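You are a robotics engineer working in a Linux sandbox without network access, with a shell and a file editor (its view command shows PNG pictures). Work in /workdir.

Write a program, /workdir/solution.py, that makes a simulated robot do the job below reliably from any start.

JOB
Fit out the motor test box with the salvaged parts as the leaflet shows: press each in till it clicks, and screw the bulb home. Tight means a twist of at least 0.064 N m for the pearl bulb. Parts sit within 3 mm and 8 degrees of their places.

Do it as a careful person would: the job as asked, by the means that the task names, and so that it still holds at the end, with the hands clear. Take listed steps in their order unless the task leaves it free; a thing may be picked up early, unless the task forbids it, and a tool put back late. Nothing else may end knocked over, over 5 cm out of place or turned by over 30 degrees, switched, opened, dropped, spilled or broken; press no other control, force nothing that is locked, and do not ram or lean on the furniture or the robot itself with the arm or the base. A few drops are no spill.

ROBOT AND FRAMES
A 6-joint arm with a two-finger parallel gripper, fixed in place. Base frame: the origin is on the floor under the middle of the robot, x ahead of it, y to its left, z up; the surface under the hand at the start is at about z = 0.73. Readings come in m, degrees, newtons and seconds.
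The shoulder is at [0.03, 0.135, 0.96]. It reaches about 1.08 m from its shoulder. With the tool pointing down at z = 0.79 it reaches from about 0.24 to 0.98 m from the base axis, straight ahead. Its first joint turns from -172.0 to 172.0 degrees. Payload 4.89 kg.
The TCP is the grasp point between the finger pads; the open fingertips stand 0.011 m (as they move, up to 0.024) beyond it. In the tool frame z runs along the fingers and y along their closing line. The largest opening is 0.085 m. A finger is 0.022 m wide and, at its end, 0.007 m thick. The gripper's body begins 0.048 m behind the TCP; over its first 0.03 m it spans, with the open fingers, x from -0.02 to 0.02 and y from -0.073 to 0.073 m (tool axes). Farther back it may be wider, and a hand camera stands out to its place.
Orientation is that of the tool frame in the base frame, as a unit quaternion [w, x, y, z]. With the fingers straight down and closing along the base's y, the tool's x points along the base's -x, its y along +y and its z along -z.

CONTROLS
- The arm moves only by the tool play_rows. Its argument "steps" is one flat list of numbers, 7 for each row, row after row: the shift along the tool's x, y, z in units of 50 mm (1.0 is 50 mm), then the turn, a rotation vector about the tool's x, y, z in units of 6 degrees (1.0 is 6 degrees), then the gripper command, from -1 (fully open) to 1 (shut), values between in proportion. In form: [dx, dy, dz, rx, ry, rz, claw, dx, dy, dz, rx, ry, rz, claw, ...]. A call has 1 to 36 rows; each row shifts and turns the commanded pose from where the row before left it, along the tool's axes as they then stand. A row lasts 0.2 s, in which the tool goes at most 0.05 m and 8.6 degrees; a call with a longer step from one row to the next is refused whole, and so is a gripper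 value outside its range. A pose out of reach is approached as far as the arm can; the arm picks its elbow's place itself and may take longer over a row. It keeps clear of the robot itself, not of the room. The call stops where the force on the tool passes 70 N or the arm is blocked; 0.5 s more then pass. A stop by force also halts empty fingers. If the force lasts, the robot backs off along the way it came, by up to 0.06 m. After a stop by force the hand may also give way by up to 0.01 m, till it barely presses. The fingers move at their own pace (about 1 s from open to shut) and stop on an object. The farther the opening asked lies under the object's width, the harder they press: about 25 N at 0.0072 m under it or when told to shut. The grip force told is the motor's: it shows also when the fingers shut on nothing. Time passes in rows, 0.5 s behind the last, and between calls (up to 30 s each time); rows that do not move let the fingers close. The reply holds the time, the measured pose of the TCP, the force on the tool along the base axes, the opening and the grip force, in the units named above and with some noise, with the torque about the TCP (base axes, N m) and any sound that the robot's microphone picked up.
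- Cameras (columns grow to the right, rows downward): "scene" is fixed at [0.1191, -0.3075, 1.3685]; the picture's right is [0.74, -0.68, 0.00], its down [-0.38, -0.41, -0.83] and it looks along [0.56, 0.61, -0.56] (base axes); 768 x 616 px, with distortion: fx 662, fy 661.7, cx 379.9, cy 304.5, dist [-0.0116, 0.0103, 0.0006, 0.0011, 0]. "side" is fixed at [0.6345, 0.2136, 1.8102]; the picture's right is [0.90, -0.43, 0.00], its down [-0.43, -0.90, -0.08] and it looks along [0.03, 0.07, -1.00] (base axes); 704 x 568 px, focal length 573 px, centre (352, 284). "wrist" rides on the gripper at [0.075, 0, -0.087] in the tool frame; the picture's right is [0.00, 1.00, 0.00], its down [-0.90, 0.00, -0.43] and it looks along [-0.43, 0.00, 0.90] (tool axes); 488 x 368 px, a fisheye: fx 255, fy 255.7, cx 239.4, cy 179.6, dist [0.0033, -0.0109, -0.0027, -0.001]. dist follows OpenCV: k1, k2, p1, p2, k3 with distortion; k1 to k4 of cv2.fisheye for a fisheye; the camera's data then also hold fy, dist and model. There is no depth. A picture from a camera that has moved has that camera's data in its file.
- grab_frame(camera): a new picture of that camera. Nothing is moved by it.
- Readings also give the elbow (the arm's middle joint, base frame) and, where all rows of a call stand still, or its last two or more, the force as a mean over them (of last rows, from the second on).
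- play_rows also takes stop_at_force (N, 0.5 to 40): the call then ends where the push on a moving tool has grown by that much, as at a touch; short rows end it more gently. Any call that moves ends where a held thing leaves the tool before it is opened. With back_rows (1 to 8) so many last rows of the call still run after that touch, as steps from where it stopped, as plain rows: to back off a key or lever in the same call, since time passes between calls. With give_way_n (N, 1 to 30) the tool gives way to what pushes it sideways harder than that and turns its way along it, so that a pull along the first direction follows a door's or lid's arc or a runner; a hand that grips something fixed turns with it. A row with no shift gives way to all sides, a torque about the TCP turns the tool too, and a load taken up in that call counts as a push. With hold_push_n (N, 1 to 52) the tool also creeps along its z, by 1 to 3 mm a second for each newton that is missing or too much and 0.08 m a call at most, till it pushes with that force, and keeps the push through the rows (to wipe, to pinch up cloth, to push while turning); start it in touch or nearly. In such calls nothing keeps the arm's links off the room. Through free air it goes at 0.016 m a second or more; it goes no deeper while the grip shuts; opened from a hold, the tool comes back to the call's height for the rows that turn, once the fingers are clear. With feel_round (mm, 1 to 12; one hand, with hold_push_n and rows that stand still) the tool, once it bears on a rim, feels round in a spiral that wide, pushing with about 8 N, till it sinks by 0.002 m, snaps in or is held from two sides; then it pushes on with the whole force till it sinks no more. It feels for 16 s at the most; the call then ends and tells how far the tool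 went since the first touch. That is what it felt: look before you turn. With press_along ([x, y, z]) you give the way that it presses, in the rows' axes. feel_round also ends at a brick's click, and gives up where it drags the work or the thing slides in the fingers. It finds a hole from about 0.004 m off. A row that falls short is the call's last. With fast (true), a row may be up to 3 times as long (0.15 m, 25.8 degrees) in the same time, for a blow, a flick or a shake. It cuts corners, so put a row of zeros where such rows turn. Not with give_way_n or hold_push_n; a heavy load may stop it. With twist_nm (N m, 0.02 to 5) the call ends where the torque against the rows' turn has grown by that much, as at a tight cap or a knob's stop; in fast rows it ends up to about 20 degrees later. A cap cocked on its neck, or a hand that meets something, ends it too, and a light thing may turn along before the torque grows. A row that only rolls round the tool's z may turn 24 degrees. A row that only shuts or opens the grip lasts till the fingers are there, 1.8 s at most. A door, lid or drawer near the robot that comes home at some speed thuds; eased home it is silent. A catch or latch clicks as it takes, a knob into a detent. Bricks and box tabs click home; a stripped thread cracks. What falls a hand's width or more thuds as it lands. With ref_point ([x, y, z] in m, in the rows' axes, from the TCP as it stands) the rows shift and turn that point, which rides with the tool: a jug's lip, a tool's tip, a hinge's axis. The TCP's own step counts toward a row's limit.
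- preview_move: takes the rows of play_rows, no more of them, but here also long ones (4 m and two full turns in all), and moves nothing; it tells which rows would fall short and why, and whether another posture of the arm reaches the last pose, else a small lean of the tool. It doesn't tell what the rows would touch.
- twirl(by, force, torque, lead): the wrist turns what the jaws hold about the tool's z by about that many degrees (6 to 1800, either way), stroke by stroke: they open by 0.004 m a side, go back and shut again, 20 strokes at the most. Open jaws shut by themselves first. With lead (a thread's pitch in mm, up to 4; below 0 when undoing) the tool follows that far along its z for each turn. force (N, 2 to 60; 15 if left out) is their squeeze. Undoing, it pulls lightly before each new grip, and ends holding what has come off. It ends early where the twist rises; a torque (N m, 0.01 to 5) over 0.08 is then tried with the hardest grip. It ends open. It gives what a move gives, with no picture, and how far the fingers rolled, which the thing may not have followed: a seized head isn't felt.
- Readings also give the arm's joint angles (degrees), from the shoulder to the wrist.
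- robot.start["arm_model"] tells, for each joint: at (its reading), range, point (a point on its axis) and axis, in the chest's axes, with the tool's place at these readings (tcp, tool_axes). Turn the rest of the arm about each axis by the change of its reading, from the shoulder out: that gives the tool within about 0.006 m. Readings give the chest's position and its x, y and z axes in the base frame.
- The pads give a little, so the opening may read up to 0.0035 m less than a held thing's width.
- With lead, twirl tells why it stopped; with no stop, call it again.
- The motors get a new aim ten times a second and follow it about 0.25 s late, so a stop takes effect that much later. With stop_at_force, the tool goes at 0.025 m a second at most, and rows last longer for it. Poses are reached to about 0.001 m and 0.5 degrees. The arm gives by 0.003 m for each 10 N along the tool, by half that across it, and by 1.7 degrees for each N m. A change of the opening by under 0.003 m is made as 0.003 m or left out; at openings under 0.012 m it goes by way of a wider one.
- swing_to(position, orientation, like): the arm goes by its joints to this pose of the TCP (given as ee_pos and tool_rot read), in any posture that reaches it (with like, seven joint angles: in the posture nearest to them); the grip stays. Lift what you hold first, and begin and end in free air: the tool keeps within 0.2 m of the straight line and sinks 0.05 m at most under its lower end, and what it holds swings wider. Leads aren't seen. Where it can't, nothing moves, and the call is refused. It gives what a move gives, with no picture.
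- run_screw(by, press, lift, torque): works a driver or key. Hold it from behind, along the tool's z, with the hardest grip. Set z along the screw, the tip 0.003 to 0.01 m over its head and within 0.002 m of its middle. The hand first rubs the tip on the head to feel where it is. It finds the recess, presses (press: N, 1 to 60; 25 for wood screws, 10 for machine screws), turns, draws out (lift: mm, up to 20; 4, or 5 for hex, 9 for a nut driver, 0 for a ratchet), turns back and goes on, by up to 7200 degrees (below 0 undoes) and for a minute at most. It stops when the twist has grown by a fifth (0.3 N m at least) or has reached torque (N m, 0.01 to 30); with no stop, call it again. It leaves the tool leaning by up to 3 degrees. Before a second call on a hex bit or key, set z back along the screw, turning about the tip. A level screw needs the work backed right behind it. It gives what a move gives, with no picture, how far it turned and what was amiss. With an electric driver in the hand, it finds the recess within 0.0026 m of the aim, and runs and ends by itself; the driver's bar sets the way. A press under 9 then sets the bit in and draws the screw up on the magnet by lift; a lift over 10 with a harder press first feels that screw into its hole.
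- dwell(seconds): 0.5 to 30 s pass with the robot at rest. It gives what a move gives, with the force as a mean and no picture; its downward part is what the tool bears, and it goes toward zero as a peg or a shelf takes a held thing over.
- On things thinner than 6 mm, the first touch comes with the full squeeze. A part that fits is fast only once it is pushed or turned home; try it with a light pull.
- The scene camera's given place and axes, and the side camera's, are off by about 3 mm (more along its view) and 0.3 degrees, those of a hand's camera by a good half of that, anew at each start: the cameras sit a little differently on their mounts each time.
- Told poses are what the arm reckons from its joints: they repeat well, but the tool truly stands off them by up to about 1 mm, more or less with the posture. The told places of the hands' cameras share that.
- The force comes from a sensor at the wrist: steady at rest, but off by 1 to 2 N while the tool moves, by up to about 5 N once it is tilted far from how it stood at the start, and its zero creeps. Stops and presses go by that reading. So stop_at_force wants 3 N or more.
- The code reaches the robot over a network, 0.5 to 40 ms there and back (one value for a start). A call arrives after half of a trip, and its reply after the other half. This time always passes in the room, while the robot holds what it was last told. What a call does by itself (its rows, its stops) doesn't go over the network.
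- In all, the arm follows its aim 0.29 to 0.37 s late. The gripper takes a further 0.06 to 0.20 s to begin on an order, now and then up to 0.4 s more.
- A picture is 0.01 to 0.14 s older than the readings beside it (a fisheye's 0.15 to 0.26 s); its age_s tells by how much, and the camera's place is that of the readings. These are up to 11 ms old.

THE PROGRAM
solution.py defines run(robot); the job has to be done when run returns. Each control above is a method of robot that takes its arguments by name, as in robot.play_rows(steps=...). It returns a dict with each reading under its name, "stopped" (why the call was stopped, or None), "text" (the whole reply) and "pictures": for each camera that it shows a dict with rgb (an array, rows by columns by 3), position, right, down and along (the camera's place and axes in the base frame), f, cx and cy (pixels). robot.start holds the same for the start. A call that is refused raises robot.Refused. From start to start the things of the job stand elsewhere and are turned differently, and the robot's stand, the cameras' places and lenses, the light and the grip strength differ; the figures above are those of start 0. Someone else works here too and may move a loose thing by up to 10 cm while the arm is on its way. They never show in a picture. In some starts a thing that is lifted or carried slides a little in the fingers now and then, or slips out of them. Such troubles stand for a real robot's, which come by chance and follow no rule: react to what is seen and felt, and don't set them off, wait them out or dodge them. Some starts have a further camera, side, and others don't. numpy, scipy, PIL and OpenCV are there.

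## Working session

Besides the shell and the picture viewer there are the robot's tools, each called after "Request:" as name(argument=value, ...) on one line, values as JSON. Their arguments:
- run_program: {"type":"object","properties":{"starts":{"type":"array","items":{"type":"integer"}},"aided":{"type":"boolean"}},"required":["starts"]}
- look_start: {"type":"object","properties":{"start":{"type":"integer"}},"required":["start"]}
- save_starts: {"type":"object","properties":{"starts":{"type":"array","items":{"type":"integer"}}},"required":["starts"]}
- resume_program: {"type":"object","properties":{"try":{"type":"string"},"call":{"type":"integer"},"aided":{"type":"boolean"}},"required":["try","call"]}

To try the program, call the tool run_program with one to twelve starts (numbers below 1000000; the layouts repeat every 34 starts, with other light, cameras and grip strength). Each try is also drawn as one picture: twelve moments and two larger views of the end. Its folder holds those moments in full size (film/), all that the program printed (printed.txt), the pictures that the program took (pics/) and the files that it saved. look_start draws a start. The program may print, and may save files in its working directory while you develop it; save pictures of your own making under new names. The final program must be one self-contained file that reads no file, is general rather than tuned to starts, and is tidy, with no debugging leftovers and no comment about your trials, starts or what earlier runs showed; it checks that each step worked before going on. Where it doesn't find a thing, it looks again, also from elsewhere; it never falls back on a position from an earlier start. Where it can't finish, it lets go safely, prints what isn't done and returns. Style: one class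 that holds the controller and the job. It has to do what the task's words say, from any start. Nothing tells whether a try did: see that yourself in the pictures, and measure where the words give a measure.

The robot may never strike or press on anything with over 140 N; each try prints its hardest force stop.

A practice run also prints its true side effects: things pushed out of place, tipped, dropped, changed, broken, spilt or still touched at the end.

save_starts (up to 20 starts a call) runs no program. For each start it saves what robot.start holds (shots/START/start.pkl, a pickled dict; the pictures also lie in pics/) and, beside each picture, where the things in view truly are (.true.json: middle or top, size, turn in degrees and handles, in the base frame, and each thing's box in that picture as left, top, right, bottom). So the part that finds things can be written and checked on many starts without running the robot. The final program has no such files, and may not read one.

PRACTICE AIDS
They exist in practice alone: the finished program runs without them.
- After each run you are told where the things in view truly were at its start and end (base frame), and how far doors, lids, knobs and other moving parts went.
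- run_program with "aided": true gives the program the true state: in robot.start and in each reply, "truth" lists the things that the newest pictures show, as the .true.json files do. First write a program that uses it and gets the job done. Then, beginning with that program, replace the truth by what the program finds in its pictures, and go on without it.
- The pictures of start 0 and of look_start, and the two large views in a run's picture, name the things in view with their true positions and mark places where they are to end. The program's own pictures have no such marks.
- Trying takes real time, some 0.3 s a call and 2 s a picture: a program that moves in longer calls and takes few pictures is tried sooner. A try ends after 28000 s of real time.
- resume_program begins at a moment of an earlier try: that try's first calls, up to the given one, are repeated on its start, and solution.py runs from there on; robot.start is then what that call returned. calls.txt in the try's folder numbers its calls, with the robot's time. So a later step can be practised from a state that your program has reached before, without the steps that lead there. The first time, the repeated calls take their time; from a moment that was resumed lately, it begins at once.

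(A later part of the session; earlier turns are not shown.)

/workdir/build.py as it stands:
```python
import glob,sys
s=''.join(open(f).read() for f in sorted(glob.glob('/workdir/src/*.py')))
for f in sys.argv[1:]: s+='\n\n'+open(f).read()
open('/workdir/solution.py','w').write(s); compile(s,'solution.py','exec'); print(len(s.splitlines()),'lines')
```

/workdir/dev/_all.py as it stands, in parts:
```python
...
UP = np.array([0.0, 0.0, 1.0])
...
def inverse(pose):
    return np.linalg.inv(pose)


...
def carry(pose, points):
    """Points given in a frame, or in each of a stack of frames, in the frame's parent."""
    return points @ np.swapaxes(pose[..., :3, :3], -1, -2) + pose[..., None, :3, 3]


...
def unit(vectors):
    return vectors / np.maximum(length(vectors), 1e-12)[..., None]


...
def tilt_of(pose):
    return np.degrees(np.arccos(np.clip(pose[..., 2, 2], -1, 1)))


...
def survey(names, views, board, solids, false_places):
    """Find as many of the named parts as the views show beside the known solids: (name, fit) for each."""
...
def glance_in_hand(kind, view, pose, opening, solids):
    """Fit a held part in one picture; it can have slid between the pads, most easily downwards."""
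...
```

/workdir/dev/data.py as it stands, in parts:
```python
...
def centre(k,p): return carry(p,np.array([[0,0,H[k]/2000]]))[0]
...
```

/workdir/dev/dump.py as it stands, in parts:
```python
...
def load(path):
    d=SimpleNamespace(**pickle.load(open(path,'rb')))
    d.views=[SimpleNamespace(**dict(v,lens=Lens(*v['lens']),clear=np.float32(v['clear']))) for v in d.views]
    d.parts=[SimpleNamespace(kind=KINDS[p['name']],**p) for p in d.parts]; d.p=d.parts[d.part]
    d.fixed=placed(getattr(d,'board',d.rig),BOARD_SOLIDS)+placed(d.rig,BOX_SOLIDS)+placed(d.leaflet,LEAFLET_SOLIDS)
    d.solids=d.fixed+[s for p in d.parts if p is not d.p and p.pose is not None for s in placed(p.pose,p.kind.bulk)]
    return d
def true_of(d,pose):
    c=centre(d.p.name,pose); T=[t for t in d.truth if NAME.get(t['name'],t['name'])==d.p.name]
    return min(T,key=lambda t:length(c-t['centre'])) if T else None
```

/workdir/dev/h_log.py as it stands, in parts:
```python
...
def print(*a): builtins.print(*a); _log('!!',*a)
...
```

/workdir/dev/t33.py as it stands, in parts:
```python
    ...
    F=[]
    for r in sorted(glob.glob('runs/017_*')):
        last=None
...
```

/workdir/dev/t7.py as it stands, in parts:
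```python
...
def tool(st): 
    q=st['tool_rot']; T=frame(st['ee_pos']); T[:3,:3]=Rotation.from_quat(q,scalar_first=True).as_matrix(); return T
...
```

```bash
cd /workdir && sed -n 55,330p src/40_parts.py
```

```text
            grey = np.minimum((0.665 - tones[..., 0] - 0.1 * tones[..., 2]) / 0.04, (4.9 - tones[..., 2]) / 0.2)
            lead = np.select([expected == CASE, expected == PALE], [grey, np.maximum(grey, lead)], lead)
        kernel = cv2.getStructuringElement(cv2.MORPH_ELLIPSE, (1 if colour == "brass" else bridge,) * 2)
        maps[colour] = cv2.morphologyEx(np.clip(lead, -1, 1), cv2.MORPH_CLOSE, kernel)
    return maps


# ---------------------------------------------------------------- finding the parts

SURE_FIT, GOOD_FIT, HELD_FIT, POOR_FIT = 0.48, 0.38, 0.27, 0.18
SURE_LEAD = 5
VOTE_STEP = 0.007
PATCH_STEP, PATCH_SIZE = 0.0005, 220
CUBE_TURNS = frame(turn=Rotation.create_group("O").as_rotvec(degrees=True))


def colour_votes(views, board, solids):
    """Points that fill the space over the table, and for each colour how well the views agree on it there."""
    axes = [np.arange(*span, VOTE_STEP) for span in ((-0.44, 0.37), (-0.56, 0.58), (0.006, 0.11))]
    points = carry(board, lattice(*axes)).reshape(len(axes[0]), -1, 3)
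    colours = {kind.colour for kind in KINDS.values()}
    votes, count = dict.fromkeys(colours, 0), 1.5
    for view in views:
        eye = view.pose[:3, 3]
        depth, met = colours_met(solids, eye, fisheye_rays(view.lens)[::2, ::2] @ view.pose[:3, :3].T)
        maps = evidence_of(tones_of(blur(view.rgb, 1)[::2, ::2]) - view.balance, met, colours, 5)
        pixels, far = project(view.lens, view.pose, points) / 2, length(points - eye)
        weight = ((sample(np.minimum(depth, 0.6) * view.clear[::2, ::2], pixels, cv2.INTER_NEAREST) > far)
                  * np.minimum(0.25 / far, 1) ** 2)
        count = count + weight
        for colour in colours:
            alike = grow((met == list(COLOURS).index(colour)) | (met == PAPER) & (colour in ("pale", "dark")), 2)
            votes[colour] = votes[colour] + weight * sample(np.minimum(maps[colour], ~alike), pixels)
    shape = [len(axis) for axis in axes]
    free = np.abs(gaps(points, solids, 0.07) - 0.034) < 0.031
    return points.reshape(*shape, 3), {colour: np.maximum(free * vote / count, 0).reshape(shape)
                                       for colour, vote in votes.items()}


def blobs(points, votes, size):
    """Middles of the strongest clusters of votes."""
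    votes, found = votes.copy(), []
    for _ in range(6):
        smooth = uniform_filter(votes, 3) - 2 * uniform_filter(votes, (17, 17, 3))
        if smooth.max() < 0.02:
            break
        middle = points[np.unravel_index(smooth.argmax(), smooth.shape)]
        some = votes > 0
        for _ in range(4):
            middle = np.average(points[some], 0, votes[some] * (length(points[some] - middle) < size) + 1e-12)
        found.append((middle, smooth.max()))
        votes[some] *= length(points[some] - middle) > size * 1.1
    return found


def cut_patch(view, middle, solids, colours):
    """The picture round a point as a camera aimed straight at that point would show it."""
    eye = view.pose[:3, 3]
    along = unit(middle - eye)
    right = unit(np.cross(view.pose[:3, 1], along))
    pose = frame(eye)
    pose[:3, :3] = np.column_stack([right, np.cross(along, right), along])
    steps = (np.arange(PATCH_SIZE) - (PATCH_SIZE - 1) / 2) * PATCH_STEP
    plane = middle + steps[:, None] * right + steps[:, None, None] * pose[:3, 1]
    pixels = project(view.lens, view.pose, plane)
    rgb = sample(view.rgb.astype(np.float32), pixels, cv2.INTER_CUBIC)
    depth, met = (array.repeat(2, 0).repeat(2, 1) for array in
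                  colours_met(solids, eye, unit(plane[::2, ::2] + plane[1::2, 1::2] - 2 * eye)))
    depth = np.minimum(depth, 2) * (sample(view.clear, pixels) > 0.99)
    return SimpleNamespace(pose=pose, into=inverse(pose), far=length(middle - eye), rgb=blur(rgb, 0.7),
                           depth=cv2.erode(depth.astype(np.float32), np.ones((5, 5))), clear=depth > 0,
                           evidence={colour: values * (depth > 0) for colour, values in
                                     evidence_of(tones_of(blur(rgb, 1)) - view.balance, met, colours, 13).items()})


def patch_pixels(patch, points):
    """Pixels of points that are given in the patch's own frame."""
    return points[..., :2] / points[..., 2:] * (patch.far / PATCH_STEP) + (PATCH_SIZE - 1) / 2


@lru_cache(maxsize=None)
def rounded_points(half, form, rounding):
    around, up = np.radians(lattice(np.arange(7.5, 360, 15), np.arange(-82.5, 90, 15))).T
    ways = np.column_stack([np.cos(around) * np.cos(up), np.sin(around) * np.cos(up), np.sin(up)])
    core = np.sign(ways) if form == "box" else np.column_stack([unit(ways[:, :2]), np.sign(ways[:, 2])])
    return core * (np.array(half) - rounding) + ways * rounding


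def hull_points(solid):
    """Points whose convex hull is the solid with its rounded edges."""
    return carry(solid.pose, rounded_points(tuple(solid.half), solid.form, solid.rounding))


def all_turns(kind):
    """Orientations about twenty degrees apart; those that look the same are left out."""
    spins = about("z", [0] if kind.round else np.arange(0, 180, 22.5))
    return np.vstack([about("z", around) @ about("y", tilt) @ spins for tilt in np.arange(0, 181, 22.5)
                      for around in np.linspace(0, 360, int(17 * np.sin(np.radians(tilt))) + 1, endpoint=False)])


def rough_poses(kind, patches, middle, count):
    """The best different poses by the overlap of the body's outline with its colour."""
    turns = all_turns(kind) @ frame(-kind.middle)
    shifts = lattice(*[np.arange(-3, 4) * 0.003] * 3)
    cell = 5
    cells = lattice(*[np.arange(PATCH_SIZE // cell) * cell] * 2)[:, ::-1]
    total = 0
    for patch in patches:
        shapes = np.zeros((len(turns), PATCH_SIZE // cell, PATCH_SIZE // cell), np.uint8)
        for solid in kind.body:
            points = hull_points(solid._replace(half=solid.half - 0.001))[::5]
            pixels = patch_pixels(patch, carry(patch.into @ frame(middle) @ turns, points))
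            for shape, cloud in zip(shapes, np.int32(pixels * 16 / cell)):
                cv2.fillConvexPoly(shape, cv2.convexHull(cloud), 1, shift=4)
        evidence = np.maximum(patch.evidence[kind.colour], -1.0 * (patch.depth > patch.far - 0.01))
        moved = sample(blur(evidence, 2), cells + (shifts @ patch.pose[:3, :2] / PATCH_STEP)[:, None])
        total = total + np.float32(shapes.reshape(len(turns), -1)) @ moved.T
    scores, poses = total.max(1), frame(middle + shifts[total.argmax(1)]) @ turns
    alike, apart = (CUBE_TURNS, 20) if kind.label else (about("z", [0, 180]), 40)
    chosen = []
    while len(chosen) < count and np.isfinite(scores.max()):
        chosen.append(poses[scores.argmax()])
        scores[angle_between(poses[:, None], chosen[-1] @ alike).min(1) < apart] = -np.inf
    return chosen


def outline(patch, solids, spacing):
    """Visible points on the solids' outlines, in the patch's frame, their outward normals in the picture,
    the numbers of their solids and whether a solid of the same colour lies behind them."""
    solids, rows = placed(patch.into, solids), []
    for number, solid in enumerate(solids):
        points = hull_points(solid)
        pixels = patch_pixels(patch, points)
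        ring = cv2.convexHull(np.float32(pixels), returnPoints=False)[:, 0]
        ring = np.append(ring, ring[0])
        sides = np.diff(pixels[ring], axis=0)
        run = np.append(0, np.cumsum(length(sides)))
        places = np.arange(0.5, run[-1], spacing / PATCH_STEP)
        side = np.searchsorted(run, places) - 1
        share = ((places - run[side]) / (run[side + 1] - run[side]))[:, None]
        rows.append((points[ring[side]] * (1 - share) + points[ring[side + 1]] * share,
                     unit(sides[side])[:, ::-1] * (1, -1), np.full(len(side), number)))
    points, normals, numbers = map(np.concatenate, zip(*rows))
    shown, inner = np.ones(len(points), bool), np.zeros(len(points), bool)
    for number, solid in enumerate(solids if len(solids) > 1 else []):
        depth = np.where(numbers == number, np.inf, ray_depth(solid, np.zeros(3), unit(points)))
        shown &= depth > length(points)
        inner |= np.isfinite(depth) & np.array([other.colour == solid.colour for other in solids])[numbers]
    return points[shown], normals[shown], numbers[shown], inner[shown]


def find_outline(patch, solids, reach):
    """Search the picture across the outline: its points and normals, how far off it was found and how surely."""
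    points, normals, numbers, inner = outline(patch, solids, 0.0015)
    steps = np.arange(-round(reach / PATCH_STEP) - 2, round(reach / PATCH_STEP) + 3)
    lines = patch_pixels(patch, points)[:, None] + steps[:, None] * normals[:, None]
    seen = sample(patch.depth, lines, cv2.INTER_NEAREST) > length(points)[:, None] - 0.006
    evidence = np.zeros(seen.shape)
    for number in np.unique(numbers):
        evidence[numbers == number] = sample(patch.evidence[solids[number].colour], lines[numbers == number])
    evidence = np.maximum(evidence, -1.0 * seen) * ~inner[:, None]
    rgb = sample(patch.rgb, lines)
    change = length(rgb[:, 2:] - rgb[:, :-2]) / (rgb.mean((1, 2))[:, None] + 20) * patch.far / 0.12
    fit = (0.5 * (np.cumsum(evidence, 1) - evidence / 2)[:, 1:-1]
           + np.log1p((change * (seen[:, 2:] & seen[:, :-2]) / 0.08) ** 2) - 1.5 * (steps[1:-1] / steps[-2]) ** 2)
    place, top = peaks(fit)
    chance = np.exp(fit - fit.max(1)[:, None])
    spread = (chance * (np.arange(fit.shape[1]) - place[:, None]) ** 2).sum(1) / chance.sum(1)
    contrast = np.minimum(change[np.arange(len(fit)), np.int32(place + 0.5)] / 0.15, 1)
    seen = seen[:, len(steps) // 2]
    sure = (top >= fit.max(1)) * seen * contrast ** 2 / (1 + spread / (2 + reach / MM))
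    return points, normals, (place + steps[1]) * PATCH_STEP, sure, seen


def refine(kind, solids, pose, patches, reaches, tether=np.zeros((6, 6))):
    """Move the pose, against the tether's pull, until the solids' outlines lie on the edges in the pictures.

    Each picture may be a little off by itself. Returns the pose, these offsets and the share of the outline found.
    """
    offsets = np.zeros((len(patches), 2))
    moved = np.zeros(6 + offsets.size)
    stiffness = block_diag(tether, 25 * np.eye(offsets.size))
    damping = np.diag([0.3] * 3 + [0.02] * 3 + [0] * offsets.size)
    for reach in reaches:
        middle = middle_of(kind, pose)
        rows, errors, weights, count = [], [], [], 0
        for number, patch in enumerate(patches):
            seen_at = shifted(pose, patch.pose[:3, :2] @ offsets[number])
            points, normals, error, sure, seen = find_outline(patch, placed(seen_at, solids), reach * MM)
            way = np.column_stack([normals, -(normals * points[:, :2]).sum(1) / points[:, 2]])
            way = way * (patch.far / points[:, 2:]) @ patch.pose[:3, :3].T
            row = np.zeros((len(way), 6 + offsets.size))
            row[:, :3], row[:, 3:6] = way, np.radians(np.cross(carry(patch.pose, points) - middle, way)) / MM
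            row[:, 6 + 2 * number:8 + 2 * number] = normals
            rows.append(row)
            errors.append(error / MM)
            weights.append(sure * min(0.15 / patch.far, 1) ** 2)
            count += seen.sum() * min(0.15 / patch.far, 1) ** 2
        rows, errors, weights = map(np.concatenate, (rows, errors, weights))
        step = np.zeros(len(moved))
        for scale in (0.6, 0.35, 0.25):
            robust = weights / (1 + ((errors - rows @ step) / (scale * reach)) ** 2)
            step = np.linalg.solve(rows.T @ (rows * robust[:, None]) + stiffness + damping,
                                   rows.T @ (robust * errors) - stiffness @ moved)
        pose = frame(middle + step[:3] * MM, step[3:6]) @ shifted(pose, -middle)
        moved = moved + step
        offsets = moved[6:].reshape(-1, 2) * MM
    found = (weights * np.exp(-((errors - rows @ step) / 0.6) ** 2)).sum()
    return SimpleNamespace(pose=pose, offsets=offsets, found=found, quality=found / (count + 10))


def detail_support(patch, kind, pose):
    """How much the picture speaks for, or against, the pins and marks that the pose would show."""
    solids = placed(pose, kind.body + kind.pins + kind.marks)
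    points, normals, numbers, inner = outline(patch, solids, 0.001)
    pixels = patch_pixels(patch, points)
    seen = (numbers >= len(kind.body)) & (sample(patch.depth, pixels[None], cv2.INTER_NEAREST)[0] > length(points) - 0.003)
    if not seen.any():
        return 0.0
    pixels, normals, numbers, inner = pixels[seen], normals[seen], numbers[seen], inner[seen]
    tangents = normals[:, ::-1] * (1, -1)
    rgb = sample(patch.rgb, pixels + np.stack([normals, -normals, tangents, -tangents]))
    across, along = length(rgb[::2] - rgb[1::2]) / (rgb.mean((0, 2)) + 20) * patch.far / 0.12
    edge = (across ** 2 - along ** 2) / (across ** 2 + along ** 2 + 0.2 ** 2)
    colour = np.zeros(len(pixels))
    for number in np.unique(numbers):
        inside, outside = sample(patch.evidence[solids[number].colour], pixels + np.stack([-1.5 * normals, 2.5 * normals]))
        colour += (inside - outside) * (numbers == number)
    return (edge + (0.3 * colour - 0.35) * ~inner).sum() * min(0.15 / patch.far, 1) ** 2


@lru_cache(maxsize=None)
def label_picture(rating):
    """The print on a relay, as it reads from the robot's side of the box."""
    picture = np.zeros((48, 48), np.float32)
    for word, (left, right), (top, bottom) in (("RELAY", (4, 44), (9, 19)), (rating, (4, 25), (27, 42)),
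                                               ("A", (30, 44), (27, 42))):
        sheet = cv2.putText(np.zeros((100, 300), np.uint8), word, (20, 80), cv2.FONT_HERSHEY_SIMPLEX, 2, 255, 8)
        x, y, wide, high = cv2.boundingRect(sheet)
        picture[top:bottom, left:right] = cv2.resize(sheet[y:y + high, x:x + wide], (right - left, bottom - top),
                                                     interpolation=cv2.INTER_AREA)
    return blur(picture, 1.3)


def label_support(patch, kind, pose):
    """How much the picture speaks for, or against, the label that the pose would show."""
    rating, half = kind.label
    steps = -(np.arange(48) - 23.5) * half / 20
    points = carry(patch.into @ pose, lattice(steps, steps, [kind.points[:, 2].max()])).reshape(48, 48, 3)
    facing = -unit(points[24, 24]) @ (patch.into @ pose)[:3, 2]
    pixels = patch_pixels(patch, points)
    seen = sample(patch.depth, pixels, cv2.INTER_NEAREST) > length(points) - 0.003
    if facing < 0.25 or seen.mean() < 0.4:
        return 0.0
    shade = np.log(sample(patch.rgb, pixels)[seen].mean(1) + 8)
    match = np.cov(shade, label_picture(rating)[seen])
    match = match[0, 1] / np.sqrt((match[0, 0] + 0.05 ** 2) * match[1, 1])
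    return (match - 0.3) * seen.mean() * min(facing * 0.25 / patch.far, 1)


def tilt_of(pose):
    return np.degrees(np.arccos(np.clip(pose[..., 2, 2], -1, 1)))


def difference(kind, poses, pose):
    """Angle between orientations, not counting turns that leave the part as it was."""
    if kind.screws:
        return tilt_of(inverse(pose) @ poses)
    return np.min([angle_between(poses, pose @ about("z", spin)) for spin in (0, 0 if kind.label else 180)], 0)


def unrest(kind, pose, solids):
    """How far a part in this pose would hover over, or sink into, the things round it."""
    points = carry(pose, kind.points)
    whole = [solid for solid in solids if solid.half.max() > 0.03]
    gap = gaps(points, solids)
```

```bash
cd /workdir && sed -n 330,445p src/40_parts.py; cat dev/t42.py dev/dump.py
```

```text
    gap = gaps(points, solids)
    sunk = min(gaps(points, whole).min(), gap[kind.points[:, 2] > (0.025 if kind.screws else 0.0119)].min())
    return max(gap.min() - 0.002, 0) + max(-sunk - 0.002, 0)


def patches_round(kind, views, middle, solids, most=6):
    """Patches of the pictures that show a place best, and from the most different sides."""
    points = middle + lattice(*[(-0.008, 0.008)] * 3)
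    eyes = np.array([view.pose[:3, 3] for view in views])
    shown = [sample(view.clear, project(view.lens, view.pose, points)[None]).mean() for view in views]
    far = length(eyes - middle)
    worth = shown * share_in_sight(points, eyes, solids) * np.minimum(0.15 / far, 1) ** 2 * (far > 0.08)
    patches = []
    while len(patches) < most and worth.max() > 0.03:
        best = worth.argmax()
        patches.append(cut_patch(views[best], middle, solids, kind.colours))
        worth *= np.minimum(0.3 + length(unit(eyes - middle) - unit(eyes[best] - middle)), 1)
        worth[best] = 0
    return patches


def twins(kind, pose):
    """The poses in which the body has nearly the same outline."""
    if kind.label:
        turns = CUBE_TURNS
    elif kind.screws:
        turns = frame(turn=-turn_of(pose)) @ all_turns(kind)
    else:
        turns = about("x", [0, 180][:3 - len(kind.body)])
    return pose @ kind.body[0].pose @ turns @ inverse(kind.body[0].pose)


def merit(kind, fit, pose, patches):
    """How well a fitted pose, or a twin of it, explains the pictures."""
    total = fit.found
    for patch, offset in zip(patches, fit.offsets):
        seen_at = shifted(pose, patch.pose[:3, :2] @ offset)
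        total += detail_support(patch, kind, seen_at) + (100 * label_support(patch, kind, seen_at) if kind.label else 0)
    return total


def locate(kind, views, middle, solids, guess, tries):
    """A part's pose near a place, the quality of the fit and its lead over the next best pose; or None."""
    patches = patches_round(kind, views, middle, solids)
    if len(patches) < 2:
        return None
    fits = []
    for pose in ([] if guess is None else [guess]) + rough_poses(kind, patches[:4], middle, tries):
        fits.append(refine(kind, kind.body, pose, patches, (5, 4, 3, 2, 2, 1.5)))
        best = max(fits, key=lambda fit: fit.found)
        if len(fits) >= 5 and best.quality > SURE_FIT:
            break
    poses = np.vstack([twins(kind, best.pose), [best.pose]])
    misfit = np.array([unrest(kind, pose, solids) for pose in poses])
    fits = [refine(kind, kind.body, pose, patches, (2.5, 2, 1.5, 1.5)) for pose in poses[misfit < misfit.min() + 0.004]]
    spins = about("z", np.arange(0, 180, 5) if kind.round and not kind.screws else [0])
    choices = [(fit, pose) for fit in fits for pose in fit.pose @ spins]
    poses = np.array([pose for _, pose in choices])
    merits = (np.array([merit(kind, fit, pose, patches) for fit, pose in choices])
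              - np.repeat([10 * unrest(kind, fit.pose, solids) / MM for fit in fits], len(spins)))
    best = refine(kind, kind.bulk, poses[merits.argmax()], patches, (1.5, 1, 1))
    if tilt_of(best.pose) < (10 if kind.screws else 3):
        middle = middle_of(kind, best.pose)
        best.pose = frame(middle, np.degrees(np.cross(best.pose[:3, 2], UP))) @ shifted(best.pose, -middle)
    rivals = np.where(difference(kind, poses, best.pose) > 14, merits, merits.max() - 100)
    best.lead, best.rival = merits.max() - rivals.max(), poses[rivals.argmax()]
    return best


def survey(names, views, board, solids, false_places):
    """Find as many of the named parts as the views show beside the known solids: (name, fit) for each."""
    points, votes = colour_votes(views, board, solids)
    found = []
    for name in sorted(names, key=lambda name: (KINDS[name].colour in ("pale", "dark"), -KINDS[name].middle[2])):
        kind, fits = KINDS[name], []
        for middle, _ in blobs(points, votes[kind.colour], 0.028):
            if all(length(middle - place) > 0.012 for place in false_places):
                fits += filter(None, [locate(kind, views, middle, solids, None, 15)])
            if fits and fits[-1].quality > GOOD_FIT:
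                break
        best = max(fits, key=lambda fit: fit.quality, default=None)
        if best and best.quality > POOR_FIT:
            found.append((name, best))
            solids = solids + placed(best.pose, kind.body)
            votes[kind.colour] *= gaps(points, solids[-len(kind.body):]) > 0.007
    return found


def apart_by(kind, pose, other):
    return length(carry(pose, kind.points) - carry(other, kind.points)).mean()


def glance(kind, view, pose, solids):
    """Fit a part near the pose where it should lie, in one picture."""
    patch = cut_patch(view, middle_of(kind, pose), solids, kind.colours)
    fit = refine(kind, kind.bulk, pose, [patch], (5, 4, 3, 2, 1.5, 1.5), np.diag([3, 3, 3, 1, 1, 1]))
    fit.shift = apart_by(kind, fit.pose, pose)
    return fit


def glance_in_hand(kind, view, pose, opening, solids):
    """Fit a held part in one picture; it can have slid between the pads, most easily downwards."""
    middle, closing = middle_of(kind, pose), view.tool[:3, 1]
    view = SimpleNamespace(**dict(vars(view), clear=np.ones_like(view.clear)))
    patch = cut_patch(view, middle, solids + placed(view.tool, hand_solids(round(opening / MM))[:12]), kind.colours)
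    sliding = np.diag([0.15, 0.15, 0.03]) + 30 * np.outer(closing, closing)
    tether = block_diag(sliding, 3 * np.eye(3) - 2.3 * np.outer(closing, closing))
    across = unit(np.cross(closing, middle - view.pose[:3, 3]))
    way = np.linalg.solve(sliding, across)
    fits = [refine(kind, kind.bulk + kind.marks, shifted(pose, way * slide / (way @ across)), [patch],
                   (3, 2, 1.5, 1.5, 1, 1), tether) for slide in np.arange(-2, 3) * 0.0035]
    for fit in fits:
        fit.shift = apart_by(kind, fit.pose, pose)
    return max(fits, key=lambda fit: fit.found - fit.shift / MM)


from dump import *
from collections import defaultdict
A=defaultdict(list)
for r in sorted(glob.glob('runs/023_*')+glob.glob('runs/015_*')):
    last=-99; off=None
    for f in sorted(glob.glob(r+'/hand_*.pkl')):
        d=load(f)
        if d.n-last<12: continue
        last=d.n; v=d.views[0]; k=d.p.kind; P=v.tool@d.grip0; t=true_of(d,P)
        b=[x for x in d.truth if 'test box' in x['name']]
        if t is None or not b or k.screws: continue
        off=d.rig[:3,3]-(*b[0]['centre'][:2],.73)
        fit=glance_in_hand(k,v,P,d.opening,d.solids); ac=unit(np.cross(UP,v.tool[:3,1])); 
        lean=np.degrees(np.arcsin(v.tool[:3,2]@ac))
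        A[(d.p.name,int(np.sign(round(lean/40))))].append((((t['centre']+off-centre(d.p.name,P))@ac)*1000,((t['centre']+off-centre(d.p.name,fit.pose))@ac)*1000,(fit.pose[:3,3]-P[:3,3])@ac*1000,t['tilt']))
for k,v in sorted(A.items()):
    v=np.array(v); v=v[np.abs(v[:,0])<3]
    if len(v): print(k,len(v),'before %.1f+-%.1f after %.1f+-%.1f tipshift %.1f+-%.1f tilt %.1f'%(v[:,0].mean(),v[:,0].std(),v[:,1].mean(),v[:,1].std(),v[:,2].mean(),v[:,2].std(),v[:,3].mean()))
from data import *
def load(path):
    d=SimpleNamespace(**pickle.load(open(path,'rb')))
    d.views=[SimpleNamespace(**dict(v,lens=Lens(*v['lens']),clear=np.float32(v['clear']))) for v in d.views]
    d.parts=[SimpleNamespace(kind=KINDS[p['name']],**p) for p in d.parts]; d.p=d.parts[d.part]
    d.fixed=placed(getattr(d,'board',d.rig),BOARD_SOLIDS)+placed(d.rig,BOX_SOLIDS)+placed(d.leaflet,LEAFLET_SOLIDS)
    d.solids=d.fixed+[s for p in d.parts if p is not d.p and p.pose is not None for s in placed(p.pose,p.kind.bulk)]
    return d
def true_of(d,pose):
    c=centre(d.p.name,pose); T=[t for t in d.truth if NAME.get(t['name'],t['name'])==d.p.name]
    return min(T,key=lambda t:length(c-t['centre'])) if T else None
```

```bash
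cd /workdir && export OMP_NUM_THREADS=1 OPENBLAS_NUM_THREADS=1 && python3 build.py >/dev/null && cat > dev/t44.py <<'E'
from dump import *
rows=[]
for r in sorted(glob.glob('runs/023_*')+glob.glob('runs/015_*')+glob.glob('runs/031_*')+glob.glob('runs/017_*')):
    last=-99
    for f in sorted(glob.glob(r+'/hand_*.pkl'),key=lambda s:int(s.split('_')[-1][:-4])):
        n=int(f.split('_')[-1][:-4])
        if n-last<16: last=n; continue
        last=n
        try: d=load(f)
        except Exception as e: continue
        v=d.views[0]; k=d.p.kind; P=v.tool@d.grip0; t=true_of(d,P)
        b=[x for x in d.truth if 'test box' in x['name']]
        if t is None or not b or k.screws: continue
        off=d.rig[:3,3]-(*b[0]['centre'][:2],.73)
        fit=glance_in_hand(k,v,P,d.opening,d.solids); ac=unit(np.cross(UP,v.tool[:3,1]))
        lean=np.degrees(np.arcsin(v.tool[:3,2]@ac)); e=(t['centre']+off-centre(d.p.name,P))*1000
        ray=unit(centre(d.p.name,P)-v.pose[:3,3]); m=(centre(d.p.name,fit.pose)-centre(d.p.name,P))*1000
        rows.append((f,d.p.name,round(d.opening*1000),lean,np.degrees(np.arcsin(ray@ac)),e@ac,e[2],t['tilt'],m@ac,m[2],(fit.pose[:3,3]-P[:3,3])@ac*1000,fit.shift*1000,fit.quality))
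pickle.dump(rows,open('dev/t44.pkl','wb'))
print(len(rows))
for r in rows:
    if abs(r[5])>1.8 or r[11]>2.6: print(r[0][5:-4].replace('start','').replace('/hand',''),r[1][:6],'w%d lean %.0f ray %.0f TRUE %.1f z %.1f tilt %d | EST %.1f z %.1f tip %.1f shift %.1f q%.2f'%r[2:])
E
cd /workdir && PYTHONPATH=dev python3 dev/t44.py
```

```text
Traceback (most recent call last):
  File "/workdir/dev/t44.py", line 1, in <module>
    from dump import *
  File "/workdir/dev/dump.py", line 1, in <module>
    from data import *
  File "/workdir/dev/data.py", line 1, in <module>
    from load import *
  File "/workdir/dev/load.py", line 5, in <module>
    import _all as S
  File "/workdir/dev/_all.py", line 10, in <module>
    import cv2
ModuleNotFoundError: No module named 'cv2'
```

```bash
cd /workdir && export OMP_NUM_THREADS=1 OPENBLAS_NUM_THREADS=1 && time python3 dev/t44.py
```

```text
440
015_14_187 black  w29 lean 52 ray 16 TRUE -0.3 z -1.3 tilt 0 | EST -0.3 z 3.2 tip -0.4 shift 3.2 q0.38
015_2_290 yellow w26 lean -37 ray -72 TRUE -0.0 z -0.3 tilt 0 | EST -2.0 z -1.7 tip -1.9 shift 2.7 q0.33
015_27_220 black  w29 lean 52 ray 17 TRUE 0.4 z 0.4 tilt 0 | EST 0.3 z -2.8 tip 0.2 shift 2.8 q0.49
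015_34_041 jumper w32 lean -67 ray -83 TRUE -1.7 z -1.9 tilt 1 | EST -3.5 z -1.4 tip -3.5 shift 3.8 q0.58
015_34_278 black  w29 lean 53 ray 17 TRUE -1.1 z -0.8 tilt 1 | EST 3.4 z 5.4 tip 3.4 shift 6.4 q0.35
015_34_689 grey c w29 lean 45 ray 10 TRUE 20.4 z -1.0 tilt 1 | EST -3.2 z 2.5 tip -3.4 shift 4.1 q0.17
015_4_146 fuse w15 lean 68 ray 28 TRUE 1.1 z -0.3 tilt 1 | EST 3.5 z 7.0 tip 3.4 shift 7.8 q0.50
015_41_122 fuse w36 lean -30 ray -63 TRUE -2.1 z -0.4 tilt 4 | EST -0.7 z 1.0 tip -0.8 shift 1.2 q0.48
015_41_264 black  w29 lean -52 ray -84 TRUE 0.2 z -2.7 tilt 1 | EST -2.1 z -2.9 tip -2.2 shift 3.6 q0.43
015_5_166 fuse w15 lean 0 ray -35 TRUE 0.6 z -5.5 tilt 1 | EST 1.0 z -5.0 tip 1.1 shift 5.1 q0.49
015_5_321 grey c w34 lean -45 ray -84 TRUE -0.1 z 0.4 tilt 1 | EST -2.6 z -0.4 tip -2.7 shift 2.7 q0.44
017_15_111 jumper w32 lean -37 ray -72 TRUE -3.1 z -3.5 tilt 4 | EST -1.8 z -2.6 tip -1.8 shift 3.2 q0.50
017_20_086 jumper w32 lean -30 ray -65 TRUE -1.9 z -4.4 tilt 1 | EST -1.3 z -3.4 tip -1.3 shift 3.6 q0.52
017_22_531 grey c w34 lean -53 ray -82 TRUE -0.4 z -0.2 tilt 0 | EST -2.9 z -0.7 tip -2.8 shift 3.0 q0.45
017_32_236 fuse w36 lean 67 ray 29 TRUE 4.7 z -3.0 tilt 4 | EST 3.9 z -3.2 tip 4.1 shift 5.0 q0.37
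017_32_485 fuse w36 lean 60 ray 24 TRUE -3.7 z -0.1 tilt 0 | EST 0.5 z 0.3 tip 0.3 shift 0.6 q0.55
017_32_539 fuse w36 lean -30 ray -64 TRUE -2.7 z -0.0 tilt 4 | EST -2.1 z 0.4 tip -2.2 shift 2.1 q0.46
017_32_631 fuse w15 lean -60 ray -86 TRUE -3.0 z -0.3 tilt 4 | EST -1.1 z -1.0 tip -1.2 shift 1.5 q0.46
017_32_766 black  w29 lean 0 ray -34 TRUE -0.2 z -4.9 tilt 0 | EST 0.6 z -4.1 tip 0.7 shift 4.1 q0.54
023_34_227 black  w29 lean 45 ray 10 TRUE 4.9 z 0.1 tilt 1 | EST 4.2 z 4.5 tip 4.1 shift 6.2 q0.36
023_47_041 jumper w32 lean -30 ray -64 TRUE -3.2 z 0.2 tilt 4 | EST -2.1 z 0.6 tip -2.1 shift 2.1 q0.59
023_60_249 black  w29 lean 53 ray 16 TRUE -0.4 z 0.2 tilt 0 | EST 0.1 z -3.1 tip 0.0 shift 3.1 q0.46
023_67_324 grey c w34 lean -45 ray -80 TRUE 0.3 z -0.4 tilt 0 | EST -3.3 z -1.6 tip -3.2 shift 3.6 q0.46
031_11_146 fuse w36 lean -30 ray -62 TRUE -1.8 z 0.8 tilt 2 | EST -0.5 z 1.7 tip -0.6 shift 1.7 q0.56
031_11_282 pilot  w24 lean -67 ray -80 TRUE -0.8 z -1.7 tilt 1 | EST -2.2 z -1.5 tip -2.1 shift 2.6 q0.40
031_25_204 fuse w44 lean 67 ray 32 TRUE 2.4 z -0.5 tilt 4 | EST 0.5 z 1.8 tip 0.4 shift 1.9 q0.58
031_26_057 jumper w32 lean -30 ray -65 TRUE -3.2 z 0.9 tilt 5 | EST -2.0 z 1.1 tip -2.0 shift 2.3 q0.53
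031_26_237 black  w29 lean 45 ray 10 TRUE 5.4 z -0.3 tilt 3 | EST 3.2 z 0.5 tip 3.1 shift 3.2 q0.44
031_26_323 black  w29 lean 53 ray 16 TRUE -0.7 z -0.4 tilt 0 | EST 0.1 z -3.0 tip 0.1 shift 3.0 q0.46
031_27_218 black  w29 lean 52 ray 16 TRUE 1.1 z 0.2 tilt 1 | EST 0.5 z -2.8 tip 0.5 shift 2.8 q0.52
031_33_070 jumper w13 lean 0 ray -35 TRUE 0.7 z -4.2 tilt 1 | EST 0.3 z -3.5 tip 0.3 shift 3.5 q0.52
031_33_325 yellow w26 lean -37 ray -72 TRUE 0.1 z -0.4 tilt 1 | EST -2.6 z -1.1 tip -2.4 shift 2.9 q0.48
031_41_126 fuse w36 lean -30 ray -62 TRUE -3.1 z 0.2 tilt 7 | EST -1.8 z 1.6 tip -1.8 shift 2.4 q0.50
031_41_384 pilot  w24 lean -30 ray -67 TRUE -2.4 z -2.9 tilt 2 | EST -2.5 z -1.5 tip -2.5 shift 2.9 q0.54
real	0m38.687s
user	0m36.571s
sys	0m1.596s
```

```bash
cd /workdir && export OMP_NUM_THREADS=1 OPENBLAS_NUM_THREADS=1 && cat > dev/t45.py <<'E'
from dump import *
import _all as S
d=load(sorted(glob.glob('runs/031_start2/surv_*.pkl'))[0])
lo=S.locate
def loc(k,v,m,*a):
    r=lo(k,v,m,*a)
    if k.colour=='red': print('  cand',carry(inverse(d.rig),m[None])[0].round(3),r and ('q%.2f'%r.quality,(inverse(d.rig)@r.pose)[:3,3].round(3),round(tilt_of(r.pose))))
    return r
S.locate=loc
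for n,f in survey([p.name for p in d.parts],d.views,d.board,d.fixed,[]): print(n,'%.2f'%f.quality,(inverse(d.rig)@f.pose)[:3,3].round(3))
E
python3 dev/t45.py; grep -A8 "^\[354 \|^\[366 \|^\[378 " runs/031_start33/log.txt | cut -c1-200 | awk '!s[$0]++' | head -24; grep -A6 "^\[278 .*==" runs/031_start26/log.txt | cut -c1-200; grep -A3 "^\[30[0-9] .*==" runs/031_start26/log.txt | cut -c1-200
```

```text
  cand [-0.184 -0.198  0.024] ('q0.49', array([-0.184, -0.197,  0.001]), 0)
  cand [0.187 0.29  0.016] ('q0.31', array([0.168, 0.304, 0.009]), 92)
  cand [-0.18  -0.189  0.05 ] ('q0.32', array([-0.199, -0.209,  0.018]), 63)
  cand [-0.184 -0.211  0.006] ('q0.26', array([-0.164, -0.189,  0.01 ]), 69)
yellow capacitor 0.46 [ 0.132 -0.205  0.011]
pilot light 0.53 [-0.135  0.21   0.012]
blue relay 0.49 [ 0.149 -0.335  0.   ]
jumper link 0.49 [-0.184 -0.197  0.001]
jumper link 0.32 [-0.199 -0.209  0.018]
bulb 0.53 [0.08  0.215 0.013]
grey capacitor 0.52 [0.148 0.322 0.   ]
black relay 0.49 [0.011 0.2   0.026]
fuse 0.53 [ 0.016 -0.235  0.026]
fuse 0.54 [-0.163  0.089  0.001]
fuse 0.49 [-0.048 -0.333  0.001]
[354 690 p98] == grey capacitor
[361 700 p101]   measure 3 views q0.61 lead 78 at [-195.4 -386.5   18. ] ERR [-0.7  0.2 -0.8] tilt 91/90 yaw -8
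[361 700 p101]   pick -> socket worth 0.33 width 34 lean 46,45
[364 708 p102]   lies_there True q0.55 shift 0.8 ERR [-0.7  0.2 -0.8] tilt 91/90 yaw -8
[365 710 p102] !! grey capacitor: the fingers met something
[366 712 p102] == grey capacitor
[373 722 p105]   measure 3 views q0.61 lead 43 at [-195.8 -387.2   17.7] ERR [-0.4  0.8 -0.8] tilt 90/90 yaw -4
[373 722 p105]   pick -> socket worth 0.38 width 34 lean 45,45
[376 732 p106]   lies_there True q0.59 shift 0.7 ERR [-0.4  0.8 -0.8] tilt 90/90 yaw -4
[377 734 p106] !! grey capacitor: the fingers met something
[378 736 p106] == grey capacitor
[385 748 p109]   measure 3 views q0.62 lead 86 at [-195.4 -386.7   17.9] ERR [-0.8  0.2 -0.8] tilt 90/90 yaw -5
[385 748 p109]   pick -> socket worth 0.07 width 34 lean 32,60
[388 756 p110]   lies_there True q0.62 shift 0.7 ERR [-0.8  0.2 -0.8] tilt 90/90 yaw -5
[393 768 p111]   in hand q0.55 shift 0.5 ERR [-0.5 -0.2 -0.5] tilt 0/0 yaw 2 
[396 774 p111]       play_rows {'hold_push_n': 8}  ('mean force', [-2.94, 1.04, 7.11]) ('opening', 0.0336)
[399 780 p111]       play_rows {'hold_push_n': 28, 'feel_round': 3} stopped in row 10: it sank and bears again, or is held from two sides; ('heard', 'snap') ('first touch', [0.0008, 0.0016, -0.0139]) 
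[402 783 p112]   lies_there True q0.54 shift 0.6 ERR [ 0.3  0.4 -0.2] tilt 0/0 yaw 1
[402 783 p112] == bulb
[278 558 p69] == black relay
[287 574 p73]   box True [ 0.5  0.3 -0.3] 0.00
[293 583 p76]   measure 3 views q0.58 lead 99 at [-225.7  266.8   14.6] ERR [ 0.7 -0.1 -0.6] tilt 90/90 yaw 0
[293 583 p76]   pick -> socket worth -0.10 width 29 lean 53,38
[297 590 p77]   lies_there True q0.70 shift 0.2 ERR [ 0.7 -0.1 -0.6] tilt 90/90 yaw 0
[300 595 p77] !! black relay: the fingers did not get hold of it
[301 598 p77] == black relay
[301 598 p77] == black relay
[308 608 p80]   measure 3 views None
[308 608 p80]   missing after survey []
[314 619 p83]   measure 3 views q0.57 lead 79 at [-211.3  330.3   14.2] ERR [ 0.4  0.4 -0.3] tilt 90/90 yaw -0
```

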